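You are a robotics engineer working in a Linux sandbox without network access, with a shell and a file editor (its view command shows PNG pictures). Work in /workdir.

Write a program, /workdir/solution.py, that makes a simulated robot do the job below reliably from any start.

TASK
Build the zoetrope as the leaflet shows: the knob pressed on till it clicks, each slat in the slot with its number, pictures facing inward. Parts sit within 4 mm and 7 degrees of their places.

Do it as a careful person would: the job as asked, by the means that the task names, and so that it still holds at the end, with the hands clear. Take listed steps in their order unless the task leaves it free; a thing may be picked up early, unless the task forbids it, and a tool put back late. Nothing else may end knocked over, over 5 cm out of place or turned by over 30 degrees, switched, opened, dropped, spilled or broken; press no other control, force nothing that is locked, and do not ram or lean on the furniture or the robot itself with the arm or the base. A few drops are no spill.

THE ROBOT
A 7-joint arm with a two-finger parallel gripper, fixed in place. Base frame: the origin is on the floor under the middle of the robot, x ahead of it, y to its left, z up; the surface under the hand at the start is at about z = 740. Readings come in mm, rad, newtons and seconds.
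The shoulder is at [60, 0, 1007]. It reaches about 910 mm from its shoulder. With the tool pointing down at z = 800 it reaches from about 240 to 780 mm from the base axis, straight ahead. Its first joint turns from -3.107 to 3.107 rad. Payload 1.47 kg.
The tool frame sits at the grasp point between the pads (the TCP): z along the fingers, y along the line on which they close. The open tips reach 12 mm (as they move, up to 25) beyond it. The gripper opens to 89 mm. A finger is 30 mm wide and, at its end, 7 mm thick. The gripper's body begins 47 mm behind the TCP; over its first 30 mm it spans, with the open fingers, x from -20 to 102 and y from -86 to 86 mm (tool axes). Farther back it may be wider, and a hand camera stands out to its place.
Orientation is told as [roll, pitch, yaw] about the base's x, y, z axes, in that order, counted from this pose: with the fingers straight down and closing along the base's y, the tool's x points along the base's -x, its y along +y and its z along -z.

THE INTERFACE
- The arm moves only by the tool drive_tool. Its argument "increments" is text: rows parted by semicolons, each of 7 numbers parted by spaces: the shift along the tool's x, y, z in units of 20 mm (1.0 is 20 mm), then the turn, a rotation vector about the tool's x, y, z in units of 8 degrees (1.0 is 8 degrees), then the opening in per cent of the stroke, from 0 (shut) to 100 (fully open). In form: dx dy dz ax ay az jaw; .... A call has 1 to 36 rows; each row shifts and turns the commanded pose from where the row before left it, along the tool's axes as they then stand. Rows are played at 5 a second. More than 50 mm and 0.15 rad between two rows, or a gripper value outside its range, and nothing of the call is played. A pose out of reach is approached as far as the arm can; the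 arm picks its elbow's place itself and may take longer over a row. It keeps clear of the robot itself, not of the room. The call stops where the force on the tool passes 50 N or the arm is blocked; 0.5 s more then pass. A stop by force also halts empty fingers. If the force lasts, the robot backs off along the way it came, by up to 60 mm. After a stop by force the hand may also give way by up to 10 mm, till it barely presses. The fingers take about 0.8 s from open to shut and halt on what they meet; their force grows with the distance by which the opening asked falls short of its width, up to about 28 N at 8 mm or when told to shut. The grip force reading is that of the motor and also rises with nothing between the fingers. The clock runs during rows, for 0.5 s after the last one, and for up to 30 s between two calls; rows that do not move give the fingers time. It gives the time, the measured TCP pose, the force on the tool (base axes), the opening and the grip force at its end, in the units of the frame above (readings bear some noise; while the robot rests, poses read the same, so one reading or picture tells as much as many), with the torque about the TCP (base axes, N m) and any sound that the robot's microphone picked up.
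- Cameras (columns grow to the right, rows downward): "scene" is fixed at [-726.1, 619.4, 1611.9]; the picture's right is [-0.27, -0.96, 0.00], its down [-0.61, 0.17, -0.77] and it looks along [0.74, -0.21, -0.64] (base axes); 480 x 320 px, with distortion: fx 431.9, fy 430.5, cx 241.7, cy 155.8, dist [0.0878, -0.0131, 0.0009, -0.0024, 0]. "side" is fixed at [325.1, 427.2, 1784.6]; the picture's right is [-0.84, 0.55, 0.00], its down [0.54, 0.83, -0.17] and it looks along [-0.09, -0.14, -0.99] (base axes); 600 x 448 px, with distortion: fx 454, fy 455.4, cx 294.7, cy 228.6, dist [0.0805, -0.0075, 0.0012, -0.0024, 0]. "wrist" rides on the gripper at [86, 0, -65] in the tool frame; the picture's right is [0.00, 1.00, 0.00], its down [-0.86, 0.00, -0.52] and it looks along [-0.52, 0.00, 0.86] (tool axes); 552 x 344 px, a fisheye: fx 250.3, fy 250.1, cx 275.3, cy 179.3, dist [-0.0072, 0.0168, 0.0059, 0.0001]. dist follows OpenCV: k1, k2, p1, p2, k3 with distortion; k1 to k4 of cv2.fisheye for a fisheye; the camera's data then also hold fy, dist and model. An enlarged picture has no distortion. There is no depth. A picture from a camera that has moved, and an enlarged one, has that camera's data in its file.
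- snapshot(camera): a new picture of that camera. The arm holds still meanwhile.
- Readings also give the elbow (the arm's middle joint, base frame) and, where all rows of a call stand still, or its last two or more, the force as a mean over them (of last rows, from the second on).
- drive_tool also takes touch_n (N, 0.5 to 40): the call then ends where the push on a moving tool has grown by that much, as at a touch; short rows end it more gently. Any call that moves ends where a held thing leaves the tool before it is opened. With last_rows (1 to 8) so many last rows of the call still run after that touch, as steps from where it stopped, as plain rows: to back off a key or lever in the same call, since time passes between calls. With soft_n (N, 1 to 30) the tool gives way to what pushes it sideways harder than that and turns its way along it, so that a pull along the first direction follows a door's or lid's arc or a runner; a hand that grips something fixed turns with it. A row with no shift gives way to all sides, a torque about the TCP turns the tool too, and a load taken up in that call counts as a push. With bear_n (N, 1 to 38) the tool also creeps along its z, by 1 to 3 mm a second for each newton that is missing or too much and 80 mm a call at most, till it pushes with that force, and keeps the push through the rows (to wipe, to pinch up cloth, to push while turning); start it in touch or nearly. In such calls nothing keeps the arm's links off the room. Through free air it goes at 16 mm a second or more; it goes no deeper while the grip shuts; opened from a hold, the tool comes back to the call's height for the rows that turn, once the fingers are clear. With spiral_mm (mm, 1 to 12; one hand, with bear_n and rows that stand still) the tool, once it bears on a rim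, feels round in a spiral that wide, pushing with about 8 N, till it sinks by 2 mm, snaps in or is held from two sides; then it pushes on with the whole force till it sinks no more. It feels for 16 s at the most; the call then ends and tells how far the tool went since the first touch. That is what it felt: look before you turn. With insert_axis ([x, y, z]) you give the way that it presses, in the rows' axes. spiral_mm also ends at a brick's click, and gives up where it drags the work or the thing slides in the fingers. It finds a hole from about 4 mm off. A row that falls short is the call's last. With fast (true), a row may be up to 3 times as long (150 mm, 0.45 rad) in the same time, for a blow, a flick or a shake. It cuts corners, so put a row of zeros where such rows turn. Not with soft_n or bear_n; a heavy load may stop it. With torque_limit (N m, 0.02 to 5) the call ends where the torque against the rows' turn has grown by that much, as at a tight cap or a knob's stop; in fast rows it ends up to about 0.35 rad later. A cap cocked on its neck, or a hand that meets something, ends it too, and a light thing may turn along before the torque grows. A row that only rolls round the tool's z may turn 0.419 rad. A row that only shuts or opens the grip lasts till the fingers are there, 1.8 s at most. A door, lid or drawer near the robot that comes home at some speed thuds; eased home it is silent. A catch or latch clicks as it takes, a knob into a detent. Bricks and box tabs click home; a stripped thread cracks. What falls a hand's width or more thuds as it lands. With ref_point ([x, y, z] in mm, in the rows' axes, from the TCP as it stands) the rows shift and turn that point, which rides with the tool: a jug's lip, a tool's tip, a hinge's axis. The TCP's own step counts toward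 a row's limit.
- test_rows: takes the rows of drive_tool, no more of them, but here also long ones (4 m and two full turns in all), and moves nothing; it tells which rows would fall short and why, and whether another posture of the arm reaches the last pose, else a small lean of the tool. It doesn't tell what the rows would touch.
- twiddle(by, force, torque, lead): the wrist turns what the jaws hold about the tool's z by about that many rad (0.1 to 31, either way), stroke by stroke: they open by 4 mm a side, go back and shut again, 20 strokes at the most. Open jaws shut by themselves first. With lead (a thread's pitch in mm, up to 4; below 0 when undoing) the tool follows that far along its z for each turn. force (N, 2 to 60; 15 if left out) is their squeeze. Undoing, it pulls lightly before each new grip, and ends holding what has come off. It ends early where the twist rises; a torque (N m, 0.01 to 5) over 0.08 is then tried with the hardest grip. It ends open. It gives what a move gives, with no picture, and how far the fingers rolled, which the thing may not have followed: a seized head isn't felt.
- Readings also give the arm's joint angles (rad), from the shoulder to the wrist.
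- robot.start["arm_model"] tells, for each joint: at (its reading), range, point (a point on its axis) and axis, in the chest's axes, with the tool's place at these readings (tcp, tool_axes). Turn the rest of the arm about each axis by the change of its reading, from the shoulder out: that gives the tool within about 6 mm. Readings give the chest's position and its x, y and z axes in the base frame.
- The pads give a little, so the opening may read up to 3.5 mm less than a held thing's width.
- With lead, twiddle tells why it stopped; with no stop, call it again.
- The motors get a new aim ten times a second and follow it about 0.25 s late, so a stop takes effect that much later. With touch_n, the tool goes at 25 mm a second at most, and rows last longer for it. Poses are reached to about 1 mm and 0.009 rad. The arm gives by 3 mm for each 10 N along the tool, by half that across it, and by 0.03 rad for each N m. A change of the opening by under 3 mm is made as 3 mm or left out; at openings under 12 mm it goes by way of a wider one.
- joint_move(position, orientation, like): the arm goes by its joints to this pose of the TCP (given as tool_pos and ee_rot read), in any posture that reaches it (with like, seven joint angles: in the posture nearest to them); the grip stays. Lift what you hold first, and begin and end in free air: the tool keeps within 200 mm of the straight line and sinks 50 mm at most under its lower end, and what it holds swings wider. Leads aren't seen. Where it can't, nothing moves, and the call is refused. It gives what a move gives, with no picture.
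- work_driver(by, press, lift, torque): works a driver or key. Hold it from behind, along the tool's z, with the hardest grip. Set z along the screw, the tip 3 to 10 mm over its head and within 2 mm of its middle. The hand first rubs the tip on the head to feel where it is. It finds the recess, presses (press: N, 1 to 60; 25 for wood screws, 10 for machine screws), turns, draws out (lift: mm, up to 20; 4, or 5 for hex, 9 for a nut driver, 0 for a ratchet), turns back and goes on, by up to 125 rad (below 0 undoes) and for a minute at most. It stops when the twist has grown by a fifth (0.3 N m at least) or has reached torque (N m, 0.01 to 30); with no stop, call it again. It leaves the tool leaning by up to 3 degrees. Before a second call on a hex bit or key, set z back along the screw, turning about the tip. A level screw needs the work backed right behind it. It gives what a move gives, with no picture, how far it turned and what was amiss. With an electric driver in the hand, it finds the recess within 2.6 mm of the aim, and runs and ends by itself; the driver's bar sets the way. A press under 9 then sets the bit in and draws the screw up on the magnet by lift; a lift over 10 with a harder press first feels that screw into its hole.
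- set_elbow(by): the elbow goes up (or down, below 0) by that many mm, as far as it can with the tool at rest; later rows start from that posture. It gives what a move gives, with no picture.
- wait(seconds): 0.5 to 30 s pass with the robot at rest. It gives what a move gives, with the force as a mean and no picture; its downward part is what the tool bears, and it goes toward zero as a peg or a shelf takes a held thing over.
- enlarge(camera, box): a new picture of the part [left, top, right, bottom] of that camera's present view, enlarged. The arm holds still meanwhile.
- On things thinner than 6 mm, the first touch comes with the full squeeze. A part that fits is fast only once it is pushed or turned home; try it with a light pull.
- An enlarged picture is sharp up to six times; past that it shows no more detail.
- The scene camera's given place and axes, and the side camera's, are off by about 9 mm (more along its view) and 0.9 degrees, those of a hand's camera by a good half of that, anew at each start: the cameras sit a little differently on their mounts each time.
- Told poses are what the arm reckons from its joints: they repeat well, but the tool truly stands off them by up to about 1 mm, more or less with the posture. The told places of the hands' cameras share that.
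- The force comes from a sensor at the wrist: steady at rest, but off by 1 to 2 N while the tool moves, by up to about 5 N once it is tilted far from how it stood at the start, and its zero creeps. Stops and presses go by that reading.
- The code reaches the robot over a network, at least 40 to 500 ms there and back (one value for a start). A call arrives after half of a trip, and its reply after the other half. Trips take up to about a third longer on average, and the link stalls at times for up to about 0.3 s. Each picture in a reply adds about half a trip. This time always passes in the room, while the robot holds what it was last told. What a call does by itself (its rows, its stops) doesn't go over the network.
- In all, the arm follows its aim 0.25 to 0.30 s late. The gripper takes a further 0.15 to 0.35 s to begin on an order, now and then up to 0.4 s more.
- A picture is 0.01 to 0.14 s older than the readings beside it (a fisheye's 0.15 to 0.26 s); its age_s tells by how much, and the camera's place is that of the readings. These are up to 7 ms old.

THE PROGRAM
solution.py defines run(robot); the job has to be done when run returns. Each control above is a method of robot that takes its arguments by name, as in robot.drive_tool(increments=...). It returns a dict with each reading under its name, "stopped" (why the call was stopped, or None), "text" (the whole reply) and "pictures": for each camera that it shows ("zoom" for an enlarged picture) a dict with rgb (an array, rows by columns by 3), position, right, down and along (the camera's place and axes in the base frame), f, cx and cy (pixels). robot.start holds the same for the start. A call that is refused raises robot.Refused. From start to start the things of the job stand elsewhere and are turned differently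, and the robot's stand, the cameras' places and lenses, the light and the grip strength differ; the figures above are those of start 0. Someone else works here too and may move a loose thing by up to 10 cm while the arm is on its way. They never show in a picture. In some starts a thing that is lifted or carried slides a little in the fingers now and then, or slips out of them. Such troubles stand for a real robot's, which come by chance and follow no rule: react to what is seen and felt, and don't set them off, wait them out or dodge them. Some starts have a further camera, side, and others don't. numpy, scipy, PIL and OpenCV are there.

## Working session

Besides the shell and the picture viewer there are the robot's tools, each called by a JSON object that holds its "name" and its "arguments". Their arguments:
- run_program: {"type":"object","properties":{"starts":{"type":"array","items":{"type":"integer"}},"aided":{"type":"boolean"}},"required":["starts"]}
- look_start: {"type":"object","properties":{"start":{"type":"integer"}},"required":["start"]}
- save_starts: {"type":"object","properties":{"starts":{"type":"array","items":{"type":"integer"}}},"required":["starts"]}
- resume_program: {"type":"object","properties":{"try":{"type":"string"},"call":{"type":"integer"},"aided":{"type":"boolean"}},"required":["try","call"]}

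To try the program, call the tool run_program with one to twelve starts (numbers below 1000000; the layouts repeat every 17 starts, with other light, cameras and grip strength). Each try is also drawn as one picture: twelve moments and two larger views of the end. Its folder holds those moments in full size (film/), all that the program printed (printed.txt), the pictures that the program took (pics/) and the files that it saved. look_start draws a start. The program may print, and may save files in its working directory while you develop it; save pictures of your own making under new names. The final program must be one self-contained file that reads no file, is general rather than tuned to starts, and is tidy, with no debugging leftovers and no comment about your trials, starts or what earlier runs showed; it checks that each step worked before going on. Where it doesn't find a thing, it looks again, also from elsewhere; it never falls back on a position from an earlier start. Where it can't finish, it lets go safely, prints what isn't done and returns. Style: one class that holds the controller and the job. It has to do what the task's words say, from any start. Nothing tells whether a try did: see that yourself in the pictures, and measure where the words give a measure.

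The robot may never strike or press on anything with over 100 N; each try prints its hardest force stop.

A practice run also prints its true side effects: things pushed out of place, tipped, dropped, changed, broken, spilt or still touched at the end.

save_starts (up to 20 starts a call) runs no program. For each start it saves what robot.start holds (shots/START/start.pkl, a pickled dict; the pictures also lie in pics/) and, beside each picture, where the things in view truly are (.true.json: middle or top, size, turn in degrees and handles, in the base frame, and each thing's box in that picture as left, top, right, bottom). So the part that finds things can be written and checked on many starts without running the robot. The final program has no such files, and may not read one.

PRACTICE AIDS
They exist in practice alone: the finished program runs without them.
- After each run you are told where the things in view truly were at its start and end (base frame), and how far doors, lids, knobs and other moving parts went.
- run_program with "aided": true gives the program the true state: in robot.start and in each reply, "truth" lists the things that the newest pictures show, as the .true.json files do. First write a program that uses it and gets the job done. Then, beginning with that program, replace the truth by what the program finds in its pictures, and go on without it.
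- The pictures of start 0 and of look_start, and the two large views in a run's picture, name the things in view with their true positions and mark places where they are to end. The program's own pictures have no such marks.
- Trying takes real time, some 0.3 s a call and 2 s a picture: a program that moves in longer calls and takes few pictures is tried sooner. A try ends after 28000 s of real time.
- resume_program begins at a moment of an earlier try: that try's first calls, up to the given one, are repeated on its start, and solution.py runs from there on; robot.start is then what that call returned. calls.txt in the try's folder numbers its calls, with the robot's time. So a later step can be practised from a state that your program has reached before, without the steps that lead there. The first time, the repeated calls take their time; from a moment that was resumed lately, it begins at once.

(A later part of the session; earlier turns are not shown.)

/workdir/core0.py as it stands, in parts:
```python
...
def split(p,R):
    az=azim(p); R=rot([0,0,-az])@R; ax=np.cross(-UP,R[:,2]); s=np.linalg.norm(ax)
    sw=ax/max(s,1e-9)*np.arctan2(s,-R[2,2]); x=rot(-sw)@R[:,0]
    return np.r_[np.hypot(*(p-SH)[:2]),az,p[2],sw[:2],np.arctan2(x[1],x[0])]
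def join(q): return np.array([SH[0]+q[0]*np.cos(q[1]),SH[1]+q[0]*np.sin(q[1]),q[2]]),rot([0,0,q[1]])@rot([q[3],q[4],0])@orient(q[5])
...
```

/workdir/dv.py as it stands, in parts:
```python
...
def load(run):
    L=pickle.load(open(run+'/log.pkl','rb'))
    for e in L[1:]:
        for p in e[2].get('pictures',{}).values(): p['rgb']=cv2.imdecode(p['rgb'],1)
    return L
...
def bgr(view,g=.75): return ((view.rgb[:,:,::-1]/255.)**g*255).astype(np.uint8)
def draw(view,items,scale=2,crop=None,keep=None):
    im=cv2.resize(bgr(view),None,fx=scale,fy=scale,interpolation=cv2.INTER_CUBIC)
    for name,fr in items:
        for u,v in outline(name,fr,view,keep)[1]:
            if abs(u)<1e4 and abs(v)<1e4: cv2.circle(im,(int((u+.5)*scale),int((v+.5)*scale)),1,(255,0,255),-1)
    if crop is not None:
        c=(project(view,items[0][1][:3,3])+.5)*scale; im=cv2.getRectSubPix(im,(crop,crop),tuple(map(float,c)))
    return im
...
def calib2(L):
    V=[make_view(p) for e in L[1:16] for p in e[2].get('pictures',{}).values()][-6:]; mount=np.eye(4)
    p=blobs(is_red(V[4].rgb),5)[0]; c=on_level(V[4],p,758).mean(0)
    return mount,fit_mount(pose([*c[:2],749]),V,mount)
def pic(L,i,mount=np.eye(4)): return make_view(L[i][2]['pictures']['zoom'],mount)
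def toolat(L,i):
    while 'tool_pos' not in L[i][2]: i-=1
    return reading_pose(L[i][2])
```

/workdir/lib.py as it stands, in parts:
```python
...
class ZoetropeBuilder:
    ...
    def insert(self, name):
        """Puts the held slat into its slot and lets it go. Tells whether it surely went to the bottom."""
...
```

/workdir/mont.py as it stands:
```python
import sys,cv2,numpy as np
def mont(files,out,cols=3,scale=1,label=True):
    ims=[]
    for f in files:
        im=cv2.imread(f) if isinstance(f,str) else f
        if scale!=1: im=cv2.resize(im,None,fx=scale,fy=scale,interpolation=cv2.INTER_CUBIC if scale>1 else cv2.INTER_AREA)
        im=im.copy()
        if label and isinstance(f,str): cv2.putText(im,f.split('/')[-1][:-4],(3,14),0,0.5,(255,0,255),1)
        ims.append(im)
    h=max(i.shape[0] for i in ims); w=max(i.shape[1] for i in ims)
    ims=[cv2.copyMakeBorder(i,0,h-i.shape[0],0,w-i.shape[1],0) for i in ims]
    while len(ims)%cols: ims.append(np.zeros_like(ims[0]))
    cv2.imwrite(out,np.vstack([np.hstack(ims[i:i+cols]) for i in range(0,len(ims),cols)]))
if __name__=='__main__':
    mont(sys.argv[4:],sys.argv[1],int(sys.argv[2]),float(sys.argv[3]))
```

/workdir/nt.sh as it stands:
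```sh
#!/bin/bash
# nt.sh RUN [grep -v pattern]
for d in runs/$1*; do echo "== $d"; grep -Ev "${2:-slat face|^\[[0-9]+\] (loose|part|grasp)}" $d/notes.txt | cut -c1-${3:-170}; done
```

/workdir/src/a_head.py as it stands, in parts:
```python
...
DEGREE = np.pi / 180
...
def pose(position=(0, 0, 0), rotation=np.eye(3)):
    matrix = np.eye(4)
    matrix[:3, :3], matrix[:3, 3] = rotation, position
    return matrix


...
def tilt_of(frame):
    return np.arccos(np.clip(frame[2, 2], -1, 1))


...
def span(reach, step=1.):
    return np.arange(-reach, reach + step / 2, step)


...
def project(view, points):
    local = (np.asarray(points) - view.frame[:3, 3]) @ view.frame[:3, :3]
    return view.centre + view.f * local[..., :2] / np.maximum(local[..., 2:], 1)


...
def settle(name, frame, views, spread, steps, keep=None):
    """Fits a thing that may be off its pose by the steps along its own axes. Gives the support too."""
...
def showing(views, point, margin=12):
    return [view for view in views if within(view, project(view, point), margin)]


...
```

{"name": "run_program", "arguments": {"starts": [18,19,25,26,44,28,29,32]}}

```text
start 18: the program ran to its end; ended at 957 s after 418 calls; force stops 0; side effects: none; picture: runs/016_start18/film.png
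truly, at the start (base frame, mm): thrust collar middle [212.0, 601.0, 754.0], turned 143.0 degrees; ball bearing middle [322.0, 600.0, 753.0], turned -164.0 degrees; hub weight middle [29.0, 542.0, 754.0], turned -21.0 degrees; spacer sleeve middle [76.0, 439.0, 748.0], turned 162.0 degrees; slotted turntable middle [113.0, 709.0, 763.0], turned -145.0 degrees; picture slat one middle [458.0, 304.0, 789.0], turned -45.0 degrees; picture slat two middle [582.0, 337.0, 789.0], turned -45.0 degrees; picture slat three middle [335.0, 272.0, 789.0], turned -45.0 degrees; picture slat four middle [549.0, 214.0, 789.0], turned -45.0 degrees; picture slat five middle [426.0, 181.0, 789.0], turned -45.0 degrees; picture slat six middle [491.0, 427.0, 789.0], turned -45.0 degrees; picture slat seven middle [627.0, 292.0, 789.0], turned -45.0 degrees; picture slat eight middle [471.0, 136.0, 789.0], turned -45.0 degrees; picture slat nine middle [413.0, 350.0, 789.0], turned -45.0 degrees; picture slat ten middle [381.0, 227.0, 789.0], turned -45.0 degrees; picture slat eleven middle [536.0, 382.0, 789.0], turned -45.0 degrees
truly, at the end (base frame, mm): thrust collar middle [347.0, 488.0, 788.0], turned 132.0 degrees; ball bearing middle [347.0, 489.0, 797.0], turned -165.0 degrees; hub weight middle [347.0, 489.0, 836.0], turned 118.0 degrees; spacer sleeve middle [347.0, 489.0, 848.0], turned 25.0 degrees; slotted turntable middle [347.0, 489.0, 816.0], turned 45.0 degrees; picture slat one middle [284.0, 551.0, 847.0], turned 45.0 degrees; picture slat two middle [323.0, 574.0, 847.0], turned 15.0 degrees; picture slat three middle [369.0, 574.0, 847.0], turned -15.0 degrees; picture slat four middle [409.0, 551.0, 847.0], turned -45.0 degrees; picture slat five middle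 [426.0, 510.0, 847.0], turned -75.0 degrees; picture slat six middle [426.0, 468.0, 847.0], turned -105.0 degrees; picture slat seven middle [406.0, 430.0, 847.0], turned -135.0 degrees; picture slat eight middle [368.0, 410.0, 847.0], turned -165.0 degrees; picture slat nine middle [325.0, 410.0, 847.0], turned 165.0 degrees; picture slat ten middle [284.0, 427.0, 847.0], turned 135.0 degrees; picture slat eleven middle [262.0, 466.0, 847.0], turned 105.0 degrees
The zoetrope is built.
FINISHED real 2631 s

start 19: the program ran to its end; ended at 307 s after 145 calls; force stops 0; side effects: none; picture: runs/016_start19/film.png
truly, at the start (base frame, mm): thrust collar middle [334.0, 535.0, 754.0], turned 60.0 degrees; ball bearing middle [248.0, 373.0, 753.0], turned -120.0 degrees; hub weight middle [57.0, 600.0, 754.0], turned 9.0 degrees; spacer sleeve middle [163.0, 522.0, 756.0], turned 169.0 degrees; slotted turntable middle [216.0, 756.0, 763.0], turned 42.0 degrees; picture slat one middle [529.0, 304.0, 789.0], turned -45.0 degrees; picture slat two middle [652.0, 337.0, 789.0], turned -45.0 degrees; picture slat three middle [406.0, 272.0, 789.0], turned -45.0 degrees; picture slat four middle [620.0, 214.0, 789.0], turned -45.0 degrees; picture slat five middle [497.0, 181.0, 789.0], turned -45.0 degrees; picture slat six middle [562.0, 427.0, 789.0], turned -45.0 degrees; picture slat seven middle [697.0, 292.0, 789.0], turned -45.0 degrees; picture slat eight middle [542.0, 136.0, 789.0], turned -45.0 degrees; picture slat nine middle [484.0, 350.0, 789.0], turned -45.0 degrees; picture slat ten middle [451.0, 227.0, 789.0], turned -45.0 degrees; picture slat eleven middle [607.0, 382.0, 789.0], turned -45.0 degrees
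truly, at the end (base frame, mm): thrust collar middle [417.0, 488.0, 788.0], turned 41.0 degrees; ball bearing middle [417.0, 488.0, 859.0], turned -137.0 degrees; hub weight middle [57.0, 600.0, 754.0], turned 9.0 degrees; spacer sleeve middle [163.0, 522.0, 756.0], turned 169.0 degrees; slotted turntable middle [216.0, 756.0, 763.0], turned 42.0 degrees; picture slat one middle [530.0, 305.0, 789.0], turned -45.0 degrees; picture slat two middle [653.0, 337.0, 789.0], turned -45.0 degrees; picture slat three middle [407.0, 272.0, 789.0], turned -45.0 degrees; picture slat four middle [620.0, 214.0, 789.0], turned -45.0 degrees; picture slat five middle [497.0, 182.0, 789.0], turned -45.0 degrees; picture slat six middle [562.0, 428.0, 789.0], turned -45.0 degrees; picture slat seven middle [698.0, 292.0, 789.0], turned -45.0 degrees; picture slat eight middle [542.0, 136.0, 789.0], turned -45.0 degrees; picture slat nine middle [484.0, 350.0, 789.0], turned -45.0 degrees; picture slat ten middle [452.0, 227.0, 789.0], turned -45.0 degrees; picture slat eleven middle [607.0, 383.0, 789.0], turned -45.0 degrees
Stopped: the bearing could not be taken
Not done: bearing, turntable, weight, sleeve, knob, slat 1, slat 2, slat 3, slat 4, slat 5, slat 6, slat 12, slat 11, slat 10, slat 9, slat 8, slat 7
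FINISHED real 567 s

start 25: the program ran to its end; ended at 776 s after 378 calls; force stops 0; side effects: none; picture: runs/016_start25/film.png
truly, at the start (base frame, mm): thrust collar middle [284.0, 251.0, 754.0], turned 58.0 degrees; ball bearing middle [605.0, 174.0, 753.0], turned -80.0 degrees; hub weight middle [305.0, 336.0, 754.0], turned 88.0 degrees; spacer sleeve middle [282.0, 116.0, 756.0], turned 6.0 degrees; slotted turntable middle [495.0, 345.0, 763.0], turned -90.0 degrees; picture slat one middle [440.0, -109.0, 789.0], turned -90.0 degrees; picture slat two middle [550.0, -173.0, 789.0], turned -90.0 degrees; picture slat three middle [330.0, -45.0, 789.0], turned -90.0 degrees; picture slat four middle [440.0, -237.0, 789.0], turned -90.0 degrees; picture slat five middle [330.0, -173.0, 789.0], turned -90.0 degrees; picture slat six middle [550.0, -45.0, 789.0], turned -90.0 degrees; picture slat seven middle [550.0, -237.0, 789.0], turned -90.0 degrees; picture slat eight middle [330.0, -237.0, 789.0], turned -90.0 degrees; picture slat nine middle [440.0, -45.0, 789.0], turned -90.0 degrees; picture slat ten middle [330.0, -109.0, 789.0], turned -90.0 degrees; picture slat eleven middle [550.0, -109.0, 789.0], turned -90.0 degrees
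truly, at the end (base frame, mm): thrust collar middle [490.0, 100.0, 788.0], turned 55.0 degrees; ball bearing middle [490.0, 100.0, 797.0], turned -35.0 degrees; hub weight middle [491.0, 101.0, 836.0], turned -128.0 degrees; spacer sleeve middle [491.0, 101.0, 848.0], turned 167.0 degrees; slotted turntable middle [491.0, 101.0, 816.0], turned -5.0 degrees; picture slat one middle [498.0, 182.0, 847.0], turned -5.0 degrees; picture slat two middle [538.0, 167.0, 847.0], turned -35.0 degrees; picture slat three middle [571.0, 137.0, 847.0], turned -65.0 degrees; picture slat four middle [572.0, 93.0, 847.0], turned -95.0 degrees; picture slat five middle [562.0, 49.0, 847.0], turned -125.0 degrees; picture slat six middle [528.0, 21.0, 847.0], turned -155.0 degrees; picture slat seven middle [483.0, 15.0, 847.0], turned 174.0 degrees; picture slat eight middle [440.0, 29.0, 847.0], turned 145.0 degrees; picture slat nine middle [410.0, 64.0, 847.0], turned 115.0 degrees; picture slat ten middle [404.0, 109.0, 847.0], turned 85.0 degrees; picture slat eleven middle [419.0, 152.0, 847.0], turned 55.0 degrees
The zoetrope is built.
FINISHED real 2150 s

start 26: the program ran to its end; ended at 877 s after 389 calls; force stops 0; side effects: none; picture: runs/016_start26/film.png
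truly, at the start (base frame, mm): thrust collar middle [280.0, 447.0, 754.0], turned 9.0 degrees; ball bearing middle [255.0, 370.0, 753.0], turned -147.0 degrees; hub weight middle [121.0, 514.0, 754.0], turned -83.0 degrees; spacer sleeve middle [342.0, 387.0, 756.0], turned -11.0 degrees; slotted turntable middle [224.0, 637.0, 763.0], turned -139.0 degrees; picture slat one middle [600.0, 234.0, 789.0], turned -45.0 degrees; picture slat two middle [723.0, 266.0, 789.0], turned -45.0 degrees; picture slat three middle [477.0, 201.0, 789.0], turned -45.0 degrees; picture slat four middle [690.0, 143.0, 789.0], turned -45.0 degrees; picture slat five middle [567.0, 111.0, 789.0], turned -45.0 degrees; picture slat six middle [632.0, 357.0, 789.0], turned -45.0 degrees; picture slat seven middle [768.0, 221.0, 789.0], turned -45.0 degrees; picture slat eight middle [613.0, 65.0, 789.0], turned -45.0 degrees; picture slat nine middle [555.0, 279.0, 789.0], turned -45.0 degrees; picture slat ten middle [522.0, 156.0, 789.0], turned -45.0 degrees; picture slat eleven middle [678.0, 311.0, 789.0], turned -45.0 degrees
truly, at the end (base frame, mm): thrust collar middle [488.0, 418.0, 788.0], turned 2.0 degrees; ball bearing middle [488.0, 418.0, 797.0], turned -133.0 degrees; hub weight middle [488.0, 418.0, 836.0], turned 35.0 degrees; spacer sleeve middle [488.0, 418.0, 848.0], turned 127.0 degrees; slotted turntable middle [488.0, 418.0, 816.0], turned 7.0 degrees; picture slat one middle [478.0, 500.0, 847.0], turned 7.0 degrees; picture slat two middle [521.0, 494.0, 847.0], turned -23.0 degrees; picture slat three middle [559.0, 472.0, 847.0], turned -53.0 degrees; picture slat four middle [576.0, 430.0, 847.0], turned -83.0 degrees; picture slat five middle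 [564.0, 386.0, 847.0], turned -113.0 degrees; picture slat six middle [538.0, 353.0, 847.0], turned -143.0 degrees; picture slat seven middle [498.0, 333.0, 847.0], turned -172.0 degrees; picture slat eight middle [455.0, 340.0, 847.0], turned 157.0 degrees; picture slat nine middle [423.0, 369.0, 847.0], turned 127.0 degrees; picture slat ten middle [407.0, 409.0, 847.0], turned 97.0 degrees; picture slat eleven middle [407.0, 453.0, 847.0], turned 67.0 degrees
The zoetrope is built.
FINISHED real 2616 s

start 44: the program ran to its end; ended at 1313 s after 583 calls; force stops 0; side effects: none; picture: runs/016_start44/film.png
truly, at the start (base frame, mm): thrust collar middle [215.0, 375.0, 750.0], turned -48.0 degrees; ball bearing middle [393.0, 560.0, 753.0], turned -147.0 degrees; hub weight middle [77.0, 568.0, 754.0], turned -48.0 degrees; spacer sleeve middle [293.0, 493.0, 756.0], turned -88.0 degrees; slotted turntable middle [229.0, 668.0, 763.0], turned -18.0 degrees; picture slat one middle [565.0, 269.0, 789.0], turned -45.0 degrees; picture slat two middle [688.0, 301.0, 789.0], turned -45.0 degrees; picture slat three middle [441.0, 236.0, 789.0], turned -45.0 degrees; picture slat four middle [655.0, 178.0, 789.0], turned -45.0 degrees; picture slat five middle [532.0, 146.0, 789.0], turned -45.0 degrees; picture slat six middle [597.0, 392.0, 789.0], turned -45.0 degrees; picture slat seven middle [733.0, 256.0, 789.0], turned -45.0 degrees; picture slat eight middle [577.0, 101.0, 789.0], turned -45.0 degrees; picture slat nine middle [519.0, 314.0, 789.0], turned -45.0 degrees; picture slat ten middle [487.0, 191.0, 789.0], turned -45.0 degrees; picture slat eleven middle [642.0, 347.0, 789.0], turned -45.0 degrees
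truly, at the end (base frame, mm): thrust collar middle [453.0, 453.0, 788.0], turned -88.0 degrees; ball bearing middle [453.0, 453.0, 797.0], turned -138.0 degrees; hub weight middle [453.0, 453.0, 836.0], turned 101.0 degrees; spacer sleeve middle [453.0, 453.0, 848.0], turned 72.0 degrees; slotted turntable middle [453.0, 453.0, 816.0], turned 39.0 degrees; picture slat one middle [399.0, 520.0, 847.0], turned 39.0 degrees; picture slat two middle [439.0, 540.0, 847.0], turned 9.0 degrees; picture slat three middle [485.0, 536.0, 847.0], turned -21.0 degrees; picture slat four middle [521.0, 509.0, 847.0], turned -51.0 degrees; picture slat five middle [534.0, 467.0, 847.0], turned -81.0 degrees; picture slat six middle [529.0, 424.0, 847.0], turned -111.0 degrees; picture slat seven middle [505.0, 390.0, 847.0], turned -141.0 degrees; picture slat eight middle [466.0, 373.0, 847.0], turned -171.0 degrees; picture slat nine middle [423.0, 377.0, 847.0], turned 159.0 degrees; picture slat ten middle [389.0, 402.0, 847.0], turned 129.0 degrees; picture slat eleven middle [372.0, 441.0, 847.0], turned 99.0 degrees
The zoetrope is built.
FINISHED real 3530 s

start 28: the program ran to its end; ended at 915 s after 388 calls; force stops 0; side effects: none; picture: runs/016_start28/film.png
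truly, at the start (base frame, mm): thrust collar middle [145.0, 535.0, 754.0], turned -82.0 degrees; ball bearing middle [69.0, 561.0, 753.0], turned -70.0 degrees; hub weight middle [-3.0, 622.0, 754.0], turned -64.0 degrees; spacer sleeve middle [273.0, 636.0, 756.0], turned 155.0 degrees; slotted turntable middle [141.0, 762.0, 763.0], turned -55.0 degrees; picture slat one middle [458.0, 375.0, 789.0], turned -45.0 degrees; picture slat two middle [582.0, 408.0, 789.0], turned -45.0 degrees; picture slat three middle [335.0, 342.0, 789.0], turned -45.0 degrees; picture slat four middle [549.0, 285.0, 789.0], turned -45.0 degrees; picture slat five middle [426.0, 252.0, 789.0], turned -45.0 degrees; picture slat six middle [491.0, 498.0, 789.0], turned -45.0 degrees; picture slat seven middle [627.0, 362.0, 789.0], turned -45.0 degrees; picture slat eight middle [471.0, 207.0, 789.0], turned -45.0 degrees; picture slat nine middle [413.0, 420.0, 789.0], turned -45.0 degrees; picture slat ten middle [381.0, 297.0, 789.0], turned -45.0 degrees; picture slat eleven middle [536.0, 453.0, 789.0], turned -45.0 degrees
truly, at the end (base frame, mm): thrust collar middle [346.0, 559.0, 788.0], turned -139.0 degrees; ball bearing middle [346.0, 559.0, 797.0], turned -139.0 degrees; hub weight middle [347.0, 560.0, 836.0], turned 88.0 degrees; spacer sleeve middle [346.0, 560.0, 848.0], turned -42.0 degrees; slotted turntable middle [347.0, 560.0, 816.0], turned 45.0 degrees; picture slat one middle [284.0, 622.0, 847.0], turned 45.0 degrees; picture slat two middle [326.0, 639.0, 847.0], turned 15.0 degrees; picture slat three middle [370.0, 645.0, 847.0], turned -15.0 degrees; picture slat four middle [405.0, 618.0, 847.0], turned -45.0 degrees; picture slat five middle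 [432.0, 583.0, 847.0], turned -75.0 degrees; picture slat six middle [426.0, 538.0, 847.0], turned -105.0 degrees; picture slat seven middle [405.0, 502.0, 847.0], turned -135.0 degrees; picture slat eight middle [370.0, 474.0, 847.0], turned -165.0 degrees; picture slat nine middle [323.0, 475.0, 847.0], turned 165.0 degrees; picture slat ten middle [288.0, 501.0, 847.0], turned 135.0 degrees; picture slat eleven middle [268.0, 538.0, 847.0], turned 105.0 degrees
The zoetrope is built.
FINISHED real 2542 s

start 29: the program ran to its end; ended at 846 s after 391 calls; force stops 0; side effects: none; picture: runs/016_start29/film.png
truly, at the start (base frame, mm): thrust collar middle [302.0, 129.0, 754.0], turned -85.0 degrees; ball bearing middle [550.0, 142.0, 753.0], turned -24.0 degrees; hub weight middle [318.0, 402.0, 754.0], turned -179.0 degrees; spacer sleeve middle [354.0, 127.0, 756.0], turned -113.0 degrees; slotted turntable middle [495.0, 295.0, 763.0], turned -90.0 degrees; picture slat one middle [440.0, -159.0, 789.0], turned -90.0 degrees; picture slat two middle [550.0, -223.0, 789.0], turned -90.0 degrees; picture slat three middle [330.0, -95.0, 789.0], turned -90.0 degrees; picture slat four middle [440.0, -287.0, 789.0], turned -90.0 degrees; picture slat five middle [330.0, -223.0, 789.0], turned -90.0 degrees; picture slat six middle [550.0, -95.0, 789.0], turned -90.0 degrees; picture slat seven middle [550.0, -287.0, 789.0], turned -90.0 degrees; picture slat eight middle [330.0, -287.0, 789.0], turned -90.0 degrees; picture slat nine middle [440.0, -95.0, 789.0], turned -90.0 degrees; picture slat ten middle [330.0, -159.0, 789.0], turned -90.0 degrees; picture slat eleven middle [550.0, -159.0, 789.0], turned -90.0 degrees
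truly, at the end (base frame, mm): thrust collar middle [490.0, 50.0, 788.0], turned -81.0 degrees; ball bearing middle [490.0, 50.0, 797.0], turned 9.0 degrees; hub weight middle [491.0, 50.0, 836.0], turned -68.0 degrees; spacer sleeve middle [491.0, 51.0, 848.0], turned 50.0 degrees; slotted turntable middle [491.0, 50.0, 816.0], turned -5.0 degrees; picture slat one middle [498.0, 138.0, 847.0], turned -5.0 degrees; picture slat two middle [537.0, 117.0, 847.0], turned -35.0 degrees; picture slat three middle [571.0, 87.0, 847.0], turned -65.0 degrees; picture slat four middle [579.0, 43.0, 847.0], turned -95.0 degrees; picture slat five middle [563.0, -1.0, 847.0], turned -125.0 degrees; picture slat six middle [526.0, -24.0, 847.0], turned -155.0 degrees; picture slat seven middle [484.0, -33.0, 847.0], turned 174.0 degrees; picture slat eight middle [444.0, -17.0, 847.0], turned 145.0 degrees; picture slat nine middle [411.0, 13.0, 847.0], turned 115.0 degrees; picture slat ten middle [406.0, 58.0, 847.0], turned 85.0 degrees; picture slat eleven middle [419.0, 101.0, 847.0], turned 55.0 degrees
The zoetrope is built.
FINISHED real 2407 s

start 32: the program ran to its end; ended at 884 s after 395 calls; force stops 0; side effects: none; picture: runs/016_start32/film.png
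truly, at the start (base frame, mm): thrust collar middle [178.0, 460.0, 754.0], turned 82.0 degrees; ball bearing middle [325.0, 697.0, 753.0], turned 93.0 degrees; hub weight middle [8.0, 637.0, 754.0], turned 125.0 degrees; spacer sleeve middle [243.0, 508.0, 756.0], turned -148.0 degrees; slotted turntable middle [129.0, 748.0, 763.0], turned 46.0 degrees; picture slat one middle [458.0, 375.0, 789.0], turned -45.0 degrees; picture slat two middle [582.0, 408.0, 789.0], turned -45.0 degrees; picture slat three middle [335.0, 342.0, 789.0], turned -45.0 degrees; picture slat four middle [549.0, 285.0, 789.0], turned -45.0 degrees; picture slat five middle [426.0, 252.0, 789.0], turned -45.0 degrees; picture slat six middle [491.0, 498.0, 789.0], turned -45.0 degrees; picture slat seven middle [627.0, 362.0, 789.0], turned -45.0 degrees; picture slat eight middle [471.0, 207.0, 789.0], turned -45.0 degrees; picture slat nine middle [413.0, 420.0, 789.0], turned -45.0 degrees; picture slat ten middle [381.0, 297.0, 789.0], turned -45.0 degrees; picture slat eleven middle [536.0, 453.0, 789.0], turned -45.0 degrees
truly, at the end (base frame, mm): thrust collar middle [347.0, 559.0, 788.0], turned 90.0 degrees; ball bearing middle [347.0, 559.0, 797.0], turned 103.0 degrees; hub weight middle [347.0, 560.0, 836.0], turned -77.0 degrees; spacer sleeve middle [347.0, 559.0, 848.0], turned 32.0 degrees; slotted turntable middle [347.0, 560.0, 816.0], turned 44.0 degrees; picture slat one middle [289.0, 618.0, 847.0], turned 44.0 degrees; picture slat two middle [324.0, 645.0, 847.0], turned 14.0 degrees; picture slat three middle [370.0, 645.0, 847.0], turned -16.0 degrees; picture slat four middle [405.0, 617.0, 847.0], turned -46.0 degrees; picture slat five middle [426.0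, 581.0, 847.0], turned -76.0 degrees; picture slat six middle [426.0, 538.0, 847.0], turned -106.0 degrees; picture slat seven middle [409.0, 497.0, 847.0], turned -136.0 degrees; picture slat eight middle [369.0, 474.0, 847.0], turned -166.0 degrees; picture slat nine middle [325.0, 481.0, 847.0], turned 164.0 degrees; picture slat ten middle [284.0, 498.0, 847.0], turned 134.0 degrees; picture slat eleven middle [262.0, 537.0, 847.0], turned 104.0 degrees
The zoetrope is built.
FINISHED real 2512 s
```

```bash
cd /workdir; ./nt.sh 016_start19 "slat face|TEXT" 170 | sed -n '8,50p'; for s in 18 25 26 44 28 29 32; do echo == $s; grep -E "DROPPED|POSTPONED|STOP|refused|spiral|TEXT|rescue|set down|drag|stands" runs/016_start$s/notes.txt | cut -c1-150 | head -24; done
```

```text
[49] part collar 0.92 [332.12 534.13 754.51] 3.21 21
[49] part sleeve 0.92 [161.22 521.27 756.03] 2.18 21
[51] loose collar 1 [332.43 533.53 753.72] 0.00 0.99 0.99
[51] grasp collar 0.94 lean 0.00 [599.06 775.68] [-0.   -0.   17.05]
[53] loose collar 2 [332.29 533.79 753.7 ] 0.00 0.97 0.97
[53] grasp collar 1.38 lean 0.00 [599.22 775.98] [ 0.   -0.   17.03]
[56] shut collar 20.50 27.90 [0.3, 0.1, 0.3]
[59] spindle 0.98 [-0.15  0.46  0.  ]
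[59] hold collar 0.78 0.78 [ 0.01 -0.86 -0.36] [0.   0.01 0.  ]
[62] down collar 0.00 9.57 [-0.3, -2.7, 1.0]
[65] seated collar 0.79 [0.3  0.16 0.57] 0.06
[67] loose bearing 1 [247.08 371.49 753.22] 0.00 0.99 0.99
[67] grasp bearing 1.39 lean 0.00 [415.94 775.57] [-0.   -0.   16.73]
[69] loose bearing 2 [246.97 371.45 753.26] 0.00 0.93 0.88
[69] grasp bearing 1.38 lean 0.00 [415.85 775.87] [ 0.   -0.   16.72]
[72] shut bearing 24.00 27.60 [0.3, 0.3, 0.2]
[75] spindle 0.95 [ 0.13 -0.22 -0.  ]
[75] hold bearing 0.87 0.87 [-0.03 -0.31 -0.14] [-0.    0.01  0.  ]
[78] touch 67.85
[79] touch 62.15
[80] touch 62.15
[81] touch 62.15
[81] down bearing 62.15 63.88 [0.5, 0.5, 0.3]
[84] seated bearing 0.14 [ 0.97  1.1  -0.97] 0.05
[92] part bearing 0.34 [252.05 304.9  761.31] 45.35 20
[94] loose bearing 1 [245.12 308.48 763.17] 81.85 0.27 0.27
[102] part bearing 0.45 [227.98 329.41 761.78] 99.26 28
[104] loose bearing 1 [220.11 335.85 761.92] 88.36 0.31 0.31
[112] part bearing 0.42 [228.54 330.06 762.19] 99.55 27
[114] loose bearing 1 [219.52 334.73 761.86] 84.78 0.29 0.29
[122] part bearing 0.41 [400.72 164.44 752.92] 70.68 29
[124] loose bearing 1 [399.47 158.06 751.97] 89.90 0.43 0.43
[124] grasp bearing 5.36 lean -48.00 [368.74 770.65] [ 14.62 -39.48  20.32]
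[126] loose bearing 2 [397.91 159.65 750.13] 89.75 0.32 0.22
[134] part bearing 0.47 [308.96 256.06 753.11] 70.84 27
[136] loose bearing 1 [303.31 254.24 752.27] 89.73 0.40 0.40
[144] part bearing 0.44 [272.01 284.49 761.43] 95.10 24
[144] STOPPED the bearing could not be taken
FINISHED
== 18
[89] set down knob 0 0.00 [235.79 605.18 786.49]
[137] set down sleeve 0.10 22.12 [168.87 458.93 779.1 ]
[139] TEXT out of reach, approached as far as the arm can: row 4 (row 4: joint 5, 6 at its end (1 is at the shoulder); short by 33.0 mm and 0.0 rad)
[140] refused [ 1.34 -0.2   0.    2.05  0.    1.29  0.  ]
[140] refused [ 1.27  0.32  0.14  1.46  1.51 -0.18 -1.39]
[141] refused [ 1.34 -0.2   0.    2.05  0.    1.29  0.  ]
[141] refused [ 1.28  0.19  0.1   1.61  1.13  0.19 -1.04]
[142] refused [ 1.34 -0.2   0.    2.05  0.    1.29  0.  ]
[142] refused [ 1.3   0.09  0.07  1.72  0.85  0.46 -0.78]
[142] refused [ 1.28  0.24  0.11  1.56  1.27  0.05 -1.16]
[143] refused [ 1.34 -0.2   0.    2.05  0.    1.29  0.  ]
[143] refused [ 1.29  0.06  0.09  1.75  0.79  0.56 -0.73]
[186] TEXT heard: snap
== 25
[32] TEXT out of reach, approached as far as the arm can: row 2 (row 2: the arm would meet the robot's body; short by 22.0 mm and 0.105 rad)
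[154] TEXT heard: snap
== 26
[142] spiral -9.44 stopped in row 3: it sank and bears again, or is held from two sides; the commanded pose is now the measured one
[142] STOP stopped in row 3: it sank and bears again, or is held from two sides; the commanded pose is now the measured one
[152] TEXT heard: snap
[248] stands slat 5 0.95 0.98 [-0.6  -2.73  0.51] [ 4.7  -0.66 -0.07]
== 44
[82] set down collar 0.26 21.83 [224.88 497.2  779.45]
[187] TEXT heard: snap
[197] DROPPED slat 1 [560.  290.2 927.2]
[197] STOP stopped in row 4: the held thing left the tool; the commanded pose is now the measured one
[199] stands slat 1 0.14 0.57 [3.62 4.42 4.89] [-5.56 -0.6  -0.01]
[215] rescue slat 1 26 False [-0.    0.   16.92] [ 0.   -0.   90.24] [299.33 401.95 751.92]
[244] rescue slat 1 118 True [-39.88   3.06  85.61] [ 15.28 -48.01  17.61] [563.68 269.81 789.32]
[262] stands slat 1 0.87 0.98 [-0.4   4.22  2.12] [-6.95 -0.04  0.06]
[400] DROPPED slat 11 [530.2 352.6 939.5]
[400] STOP stopped in row 13: the held thing left the tool; the commanded pose is now the measured one
[400] TEXT heard: thud
[418] drag slat 11 56.00 -32.00 0.00
[438] rescue slat 11 70 False [  0.    -0.   110.54] [ 0.   -0.   92.75] [278.12 401.92 751.92]
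[467] rescue slat 11 136 True [-30.     0.2   89.62] [ 14.44 -58.39  13.88] [441.03 237.24 789.28]
[476] refused [ 0.54 -0.2   0.    2.05  0.    1.29  0.  ]
[476] refused [-0.65 -0.24  1.04  2.34 -1.15  0.65  0.79]
[476] refused [-1.25 -1.51  1.56  2.49 -1.73  0.32  1.18]
[476] refused [-1.56 -1.54  1.83  2.56 -2.03  0.16  1.39]
[484] TEXT out of reach, approached as far as the arm can: row 3 (row 3: joint 5, 6 at its end (1 is at the shoulder); short by 12.0 mm and 0.0 rad)
[488] stands slat 11 0.97 0.83 [ 0.19 -4.33 -1.93] [7.   0.05 0.09]
== 28
[91] set down sleeve 0 0.00 [185.2  539.3  776.89]
[164] TEXT heard: snap
== 29
[89] set down knob 0 0.00 [375.93 181.17 782.2 ]
[162] TEXT heard: snap
[242] stands slat 4 0.85 0.92 [-0.59 -0.45 -0.52] [ 0.47 -0.11 -0.32]
== 32
[91] set down sleeve 0 0.00 [194.84 507.02 776.67]
[165] TEXT heard: snap
[392] stands slat 7 0.93 0.96 [-0.41  2.84  0.54] [-6.24  0.12  0.04]
```

View /workdir/runs/016_start44/film.png

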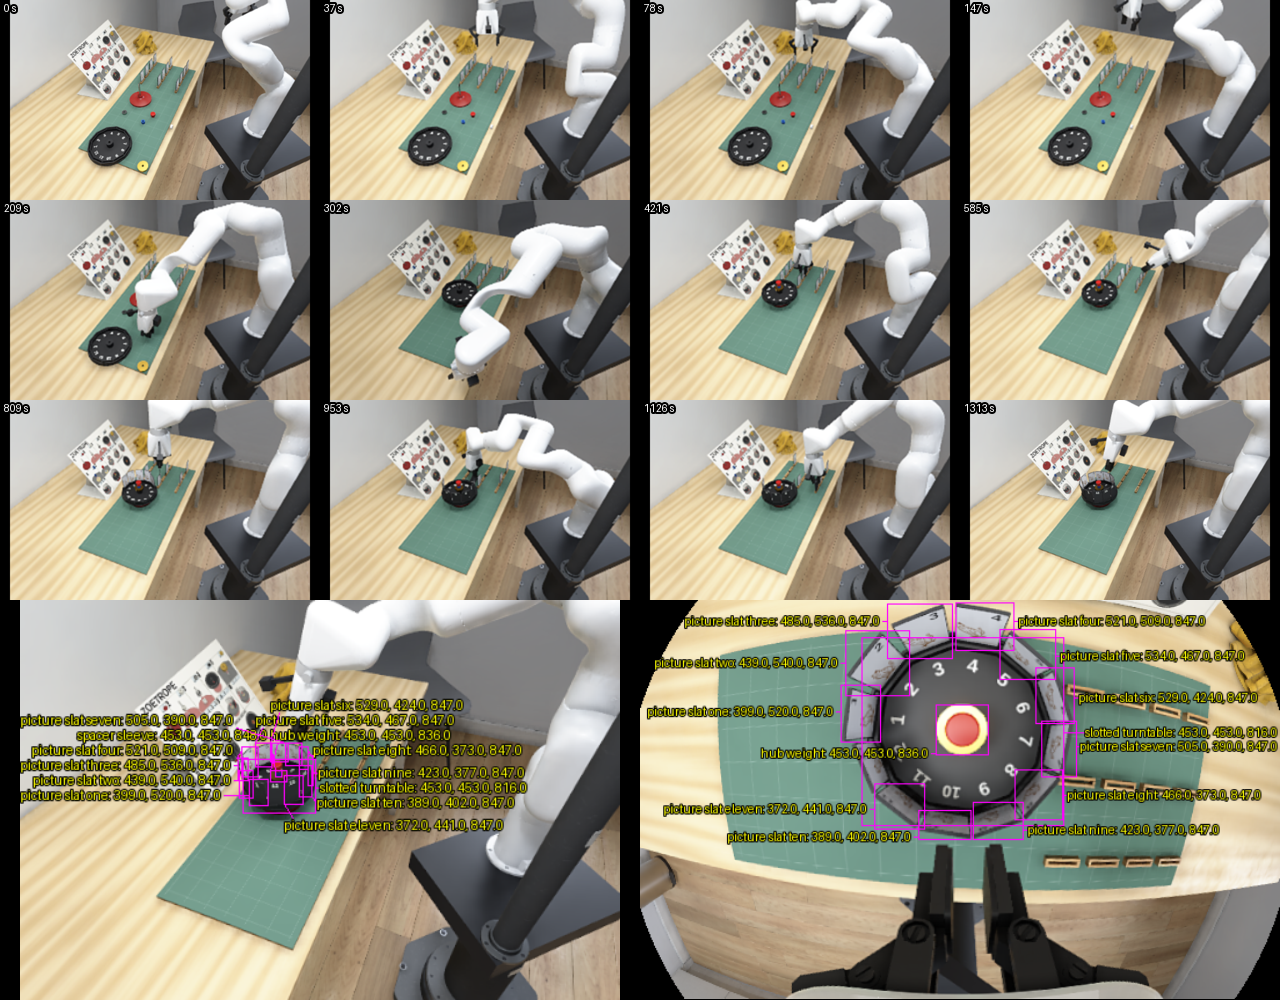

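```bash
cd /workdir; cat > /tmp/l2.py <<'E'
import sys,pickle,numpy as np
np.set_printoptions(precision=2,suppress=True,linewidth=200)
L=pickle.load(open(sys.argv[1]+'/log.pkl','rb'))
for i in range(int(sys.argv[2]),min(int(sys.argv[3]),len(L))):
    n,k,d,_=L[i]
    if 'tool_pos' in d: print(i,len(k.get('increments','').split(';')),{a:b for a,b in k.items() if a!='increments'},np.array(d['tool_pos']),np.array(d['ee_rot']),'F',np.array(d['wrist_force']),'T',np.array(d['ft_torque']),d['opening'],(d.get('stopped') or '')[:70])
E
python3 /tmp/l2.py runs/016_start19 73 85; cat > /tmp/v1.py <<'E'
import sys; sys.path.insert(0,'/workdir')
from dv import *
L=load('runs/016_start19')
ims=[bgr(pic(L,i)) for i in (75,84)]
cv2.imwrite('/tmp/a.png',np.hstack(ims))
E
python3 /tmp/v1.py; grep -h -B3 "\] down" runs/01[3-6]*/notes.txt | grep -E "touch|down" | grep -A1 touch | cut -c1-100 | head -40
```

```text
73 4 {} [246.6 371.7 807.8] [ 0.   -0.   -1.74] F [ 0.3  0.2 -0.3] T [-0.03  0.03  0.  ] 24.0 
74 9 {} [415.6 488.4 938. ] [ 0.    0.   -2.01] F [ 0.2  0.2 -0.1] T [-0.04  0.04  0.  ] 24.0 
76 6 {} [416.1 487.3 902.2] [ 0.    0.   -2.01] F [ 0.4  0.2 -0.1] T [-0.04  0.05  0.  ] 24.0 
77 14 {'touch_n': 6} [416.1 487.5 888. ] [ 0.    0.   -2.01] F [-0.8 -1.3  3.6] T [-0.05  0.06  0.  ] 24.0 
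78 24 {'touch_n': 12} [416.3 487.5 888.7] [ 0.    0.   -2.01] F [-0.1 -0.5  1.5] T [-0.04  0.04 -0.01] 24.0 stopped in row 4: the force on the tool changed by as much as was aske
79 25 {'touch_n': 12} [416.3 487.6 883. ] [ 0.    0.   -2.01] F [0.6 0.6 1. ] T [-0.03  0.05  0.01] 24.0 stopped in row 4: the force on the tool changed by as much as was aske
80 23 {'touch_n': 12} [416.3 487.6 883. ] [ 0.    0.   -2.01] F [0.6 0.6 0.3] T [-0.01  0.05  0.01] 24.0 stopped in row 4: the force on the tool changed by as much as was aske
81 23 {'touch_n': 12} [416.3 487.7 883. ] [ 0.    0.   -2.01] F [0.5 0.5 0.3] T [-0.03  0.05  0.  ] 24.0 stopped in row 4: the force on the tool changed by as much as was aske
82 4 {} [416.4 487.7 883. ] [ 0.    0.   -2.01] F [0.3 0.2 0. ] T [-0.03  0.04  0.01] 32.4 
83 5 {} [416.2 487.4 910.3] [ 0.    0.   -2.01] F [0.4 0.2 0. ] T [-0.02  0.06  0.  ] 32.4 
[79] touch 62.15
[80] touch 62.15
[81] touch 62.15
[81] down bearing 62.15 63.88 [0.5, 0.5, 0.3]
--
[141] touch 4.96
[143] down knob 0.00 0.48 [-0.3, 2.6, 1.9]
```

View /tmp/a.png

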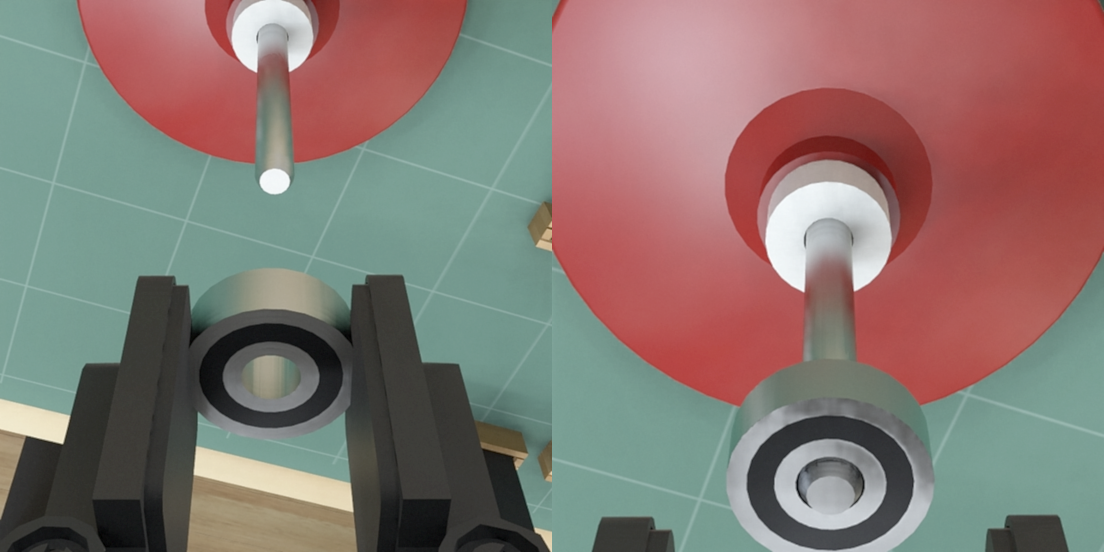

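```bash
cd /workdir; cat > /tmp/v1.py <<'E'
import sys; sys.path.insert(0,'/workdir')
from dv import *
L=load('runs/016_start19'); m,b=calib2(L); print(b[:3,3])
V=[pic(L,i,m) for i in range(84,145) if 'zoom' in L[i][2].get('pictures',{})]
f=pose([*b[:2,3],859]); V=showing(V,f[:3,3],30); print(len(V))
for VV in (V[:1],V):
    sc,g=settle('bearing',f,VV,[1,1,2,.1,.1,1e-4],(span(1),span(1),span(3))); print(sc,g[:3,3],tilt_of(g)/DEGREE,g[:3,2], toolat(L,82)[:3,:3].T@g[:3,2])
cv2.imwrite('/tmp/a.png',np.hstack([draw(v,[('bearing',g)],s,None,None) if k==0 else cv2.resize(cv2.getRectSubPix(bgr(v),(60,60),tuple(map(float,project(v,g[:3,3])))),(552,552),interpolation=cv2.INTER_CUBIC) for k,(v,s) in enumerate(zip(V[:3],(1,1,1)))]))
print(L[79][2]['text'][:900])
E
python3 /tmp/v1.py
```

```text
[415.93 487.33 748.72]
13
0.9213169114856058 [415.97 487.44 858.91] 0.1521255384487263 [ 0. -0.  1.] [ 0.  0. -1.]
0.8829582324563257 [416.13 487.73 859.37] 0.25068522997373266 [ 0. -0.  1.] [-0.  0. -1.]
t: 166.2
tool_pos: [416.3, 487.6, 883.0]
ee_rot: [0.0, 0.0, -2.009]
wrist_force: [0.6, 0.6, 1.0]
ft_torque: [-0.03, 0.05, 0.01]
opening: 24.0
finger_force: 27.7
joint angles: [0.904, 0.525, 0.045, 1.569, -0.026, 1.045, -0.178]
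elbow: [177.0, 153.3, 1233.8]
joints allow a turn about the tool's z of: [3.491, -3.316]
chest position: [-0.1, 0.2, 1007.3]
chest axes: [[1.0, 0.0, 0.0], [0.0, 1.0, 0.0], [0.0, 0.0, 1.0]]
stopped in row 4: the force on the tool changed by as much as was asked; the commanded pose now lies on the row's line, as far along as the tool got
```

View /tmp/a.png

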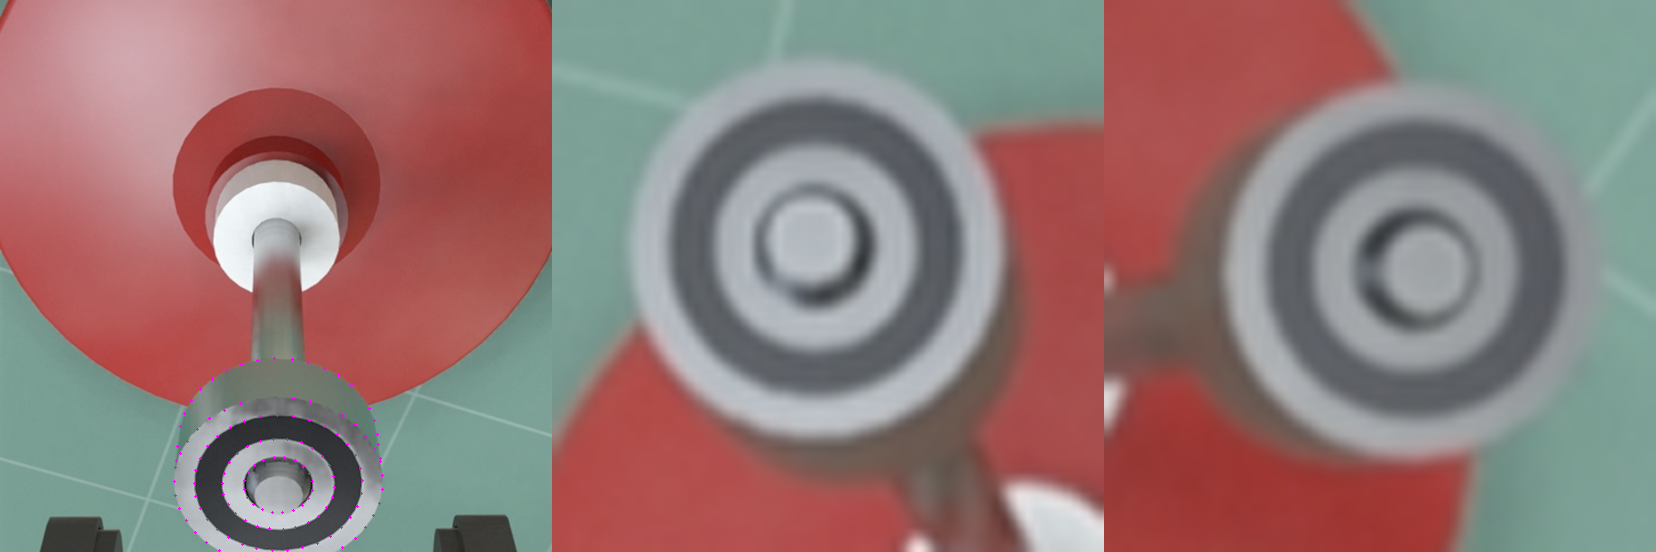

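```bash
cd /workdir; cat > solution.py <<'E'
import numpy as np
def run(robot):
    def go(tag,rows,**k):
        r=robot.drive_tool(increments=';'.join(' '.join(map(str,x))+' 0' for x in rows),**k)
        print(tag,r['tool_pos'],r['ee_rot'][2],r['wrist_force'],r['ft_torque'],r['opening'],(r['stopped'] or '')[:50],[l for l in r['text'].split('\n') if 'heard' in l]); return r
    Z=[[0]*6]
    go('rest',Z*2)
    for n in (6,12,18,24,30):
        r=go('bear%d'%n,Z*6,bear_n=n)
        if r['tool_pos'][2]<872: break
E
```

```text
(no output)
```

{"name": "resume_program", "arguments": {"try": "runs/016_start19", "call": 81}}

```text
start 19: the program ran to its end; ended at 178 s after 5 calls; force stops 0; side effects: zoe bearing is still touched; picture: runs/017_start19/film.png
truly, at the start (base frame, mm): thrust collar middle [334.0, 535.0, 754.0], turned 60.0 degrees; ball bearing middle [248.0, 373.0, 753.0], turned -120.0 degrees; hub weight middle [57.0, 600.0, 754.0], turned 9.0 degrees; spacer sleeve middle [163.0, 522.0, 756.0], turned 169.0 degrees; slotted turntable middle [216.0, 756.0, 763.0], turned 42.0 degrees; picture slat one middle [529.0, 304.0, 789.0], turned -45.0 degrees; picture slat two middle [652.0, 337.0, 789.0], turned -45.0 degrees; picture slat three middle [406.0, 272.0, 789.0], turned -45.0 degrees; picture slat four middle [620.0, 214.0, 789.0], turned -45.0 degrees; picture slat five middle [497.0, 181.0, 789.0], turned -45.0 degrees; picture slat six middle [562.0, 427.0, 789.0], turned -45.0 degrees; picture slat seven middle [697.0, 292.0, 789.0], turned -45.0 degrees; picture slat eight middle [542.0, 136.0, 789.0], turned -45.0 degrees; picture slat nine middle [484.0, 350.0, 789.0], turned -45.0 degrees; picture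 slat ten middle [451.0, 227.0, 789.0], turned -45.0 degrees; picture slat eleven middle [607.0, 382.0, 789.0], turned -45.0 degrees
truly, at the end (base frame, mm): thrust collar middle [417.0, 489.0, 788.0], turned 41.0 degrees; ball bearing middle [417.0, 488.0, 824.0], turned -138.0 degrees; hub weight middle [57.0, 600.0, 754.0], turned 9.0 degrees; spacer sleeve middle [163.0, 522.0, 756.0], turned 169.0 degrees; slotted turntable middle [216.0, 756.0, 763.0], turned 42.0 degrees; picture slat one middle [530.0, 305.0, 789.0], turned -45.0 degrees; picture slat two middle [653.0, 337.0, 789.0], turned -45.0 degrees; picture slat three middle [407.0, 272.0, 789.0], turned -45.0 degrees; picture slat four middle [620.0, 214.0, 789.0], turned -45.0 degrees; picture slat five middle [497.0, 182.0, 789.0], turned -45.0 degrees; picture slat six middle [562.0, 428.0, 789.0], turned -45.0 degrees; picture slat seven middle [698.0, 292.0, 789.0], turned -45.0 degrees; picture slat eight middle [542.0, 136.0, 789.0], turned -45.0 degrees; picture slat nine middle [484.0, 350.0, 789.0], turned -45.0 degrees; picture slat ten middle [452.0, 227.0, 789.0], turned -45.0 degrees; picture slat eleven middle [607.0, 383.0, 789.0], turned -45.0 degrees
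rest [416.4, 487.7, 883.0] -2.009 [0.4, 0.2, 0.1] [-0.02, 0.06, 0.02] 24.0  []
bear6 [416.5, 487.7, 882.9] -2.009 [-1.7, -2.5, 6.0] [-0.09, 0.1, 0.01] 24.0  []
bear12 [416.6, 487.5, 875.1] -2.009 [-2.6, -3.6, 8.2] [-0.12, 0.09, 0.01] 24.0  []
bear18 [416.7, 488.0, 873.9] -2.009 [-4.7, -6.5, 16.5] [-0.18, 0.14, 0.02] 24.0  []
bear24 [416.7, 488.3, 845.0] -2.009 [1.8, 2.8, 0.9] [0.02, 0.01, 0.0] 24.0  []
```

```bash
cd /workdir; cat > solution.py <<'E'
import numpy as np
def run(robot):
    def go(tag,rows,**k):
        r=robot.drive_tool(increments=';'.join(' '.join(map(str,x))+' 0' for x in rows),**k)
        print(tag,r['tool_pos'],r['ee_rot'][2],r['wrist_force'],r['ft_torque'],r['opening'],(r['stopped'] or '')[:50],[l for l in r['text'].split('\n') if 'heard' in l]); return r
    Z=[[0]*6]; z=883
    for n in (12,12,20,28,36):
        rows=[[0,0,.1,0,0,(.6,.6,-.6,-.6)[(i+1)%4]] for i in range(int((z-822)/2))]
        r=go('wiggle%d'%n,rows+Z*2,touch_n=n); z=r['tool_pos'][2]
        if not r['stopped']: break
E
```

```text
(no output)
```

{"name": "resume_program", "arguments": {"try": "runs/016_start19", "call": 81}}

```text
start 19: the program ran to its end; ended at 176 s after 1 calls; force stops 0; side effects: zoe bearing is still touched; picture: runs/018_start19/film.png
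truly, at the start (base frame, mm): thrust collar middle [334.0, 535.0, 754.0], turned 60.0 degrees; ball bearing middle [248.0, 373.0, 753.0], turned -120.0 degrees; hub weight middle [57.0, 600.0, 754.0], turned 9.0 degrees; spacer sleeve middle [163.0, 522.0, 756.0], turned 169.0 degrees; slotted turntable middle [216.0, 756.0, 763.0], turned 42.0 degrees; picture slat one middle [529.0, 304.0, 789.0], turned -45.0 degrees; picture slat two middle [652.0, 337.0, 789.0], turned -45.0 degrees; picture slat three middle [406.0, 272.0, 789.0], turned -45.0 degrees; picture slat four middle [620.0, 214.0, 789.0], turned -45.0 degrees; picture slat five middle [497.0, 181.0, 789.0], turned -45.0 degrees; picture slat six middle [562.0, 427.0, 789.0], turned -45.0 degrees; picture slat seven middle [697.0, 292.0, 789.0], turned -45.0 degrees; picture slat eight middle [542.0, 136.0, 789.0], turned -45.0 degrees; picture slat nine middle [484.0, 350.0, 789.0], turned -45.0 degrees; picture slat ten middle [451.0, 227.0, 789.0], turned -45.0 degrees; picture slat eleven middle [607.0, 382.0, 789.0], turned -45.0 degrees
truly, at the end (base frame, mm): thrust collar middle [417.0, 488.0, 788.0], turned 41.0 degrees; ball bearing middle [417.0, 488.0, 799.0], turned -138.0 degrees; hub weight middle [57.0, 600.0, 754.0], turned 9.0 degrees; spacer sleeve middle [163.0, 522.0, 756.0], turned 169.0 degrees; slotted turntable middle [216.0, 756.0, 763.0], turned 42.0 degrees; picture slat one middle [530.0, 305.0, 789.0], turned -45.0 degrees; picture slat two middle [653.0, 337.0, 789.0], turned -45.0 degrees; picture slat three middle [407.0, 272.0, 789.0], turned -45.0 degrees; picture slat four middle [620.0, 214.0, 789.0], turned -45.0 degrees; picture slat five middle [497.0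, 182.0, 789.0], turned -45.0 degrees; picture slat six middle [562.0, 428.0, 789.0], turned -45.0 degrees; picture slat seven middle [698.0, 292.0, 789.0], turned -45.0 degrees; picture slat eight middle [542.0, 136.0, 789.0], turned -45.0 degrees; picture slat nine middle [484.0, 350.0, 789.0], turned -45.0 degrees; picture slat ten middle [452.0, 227.0, 789.0], turned -45.0 degrees; picture slat eleven middle [607.0, 383.0, 789.0], turned -45.0 degrees
wiggle12 [416.3, 487.3, 822.8] -2.011 [0.4, 0.1, -0.1] [-0.02, 0.06, 0.0] 24.0  []
```

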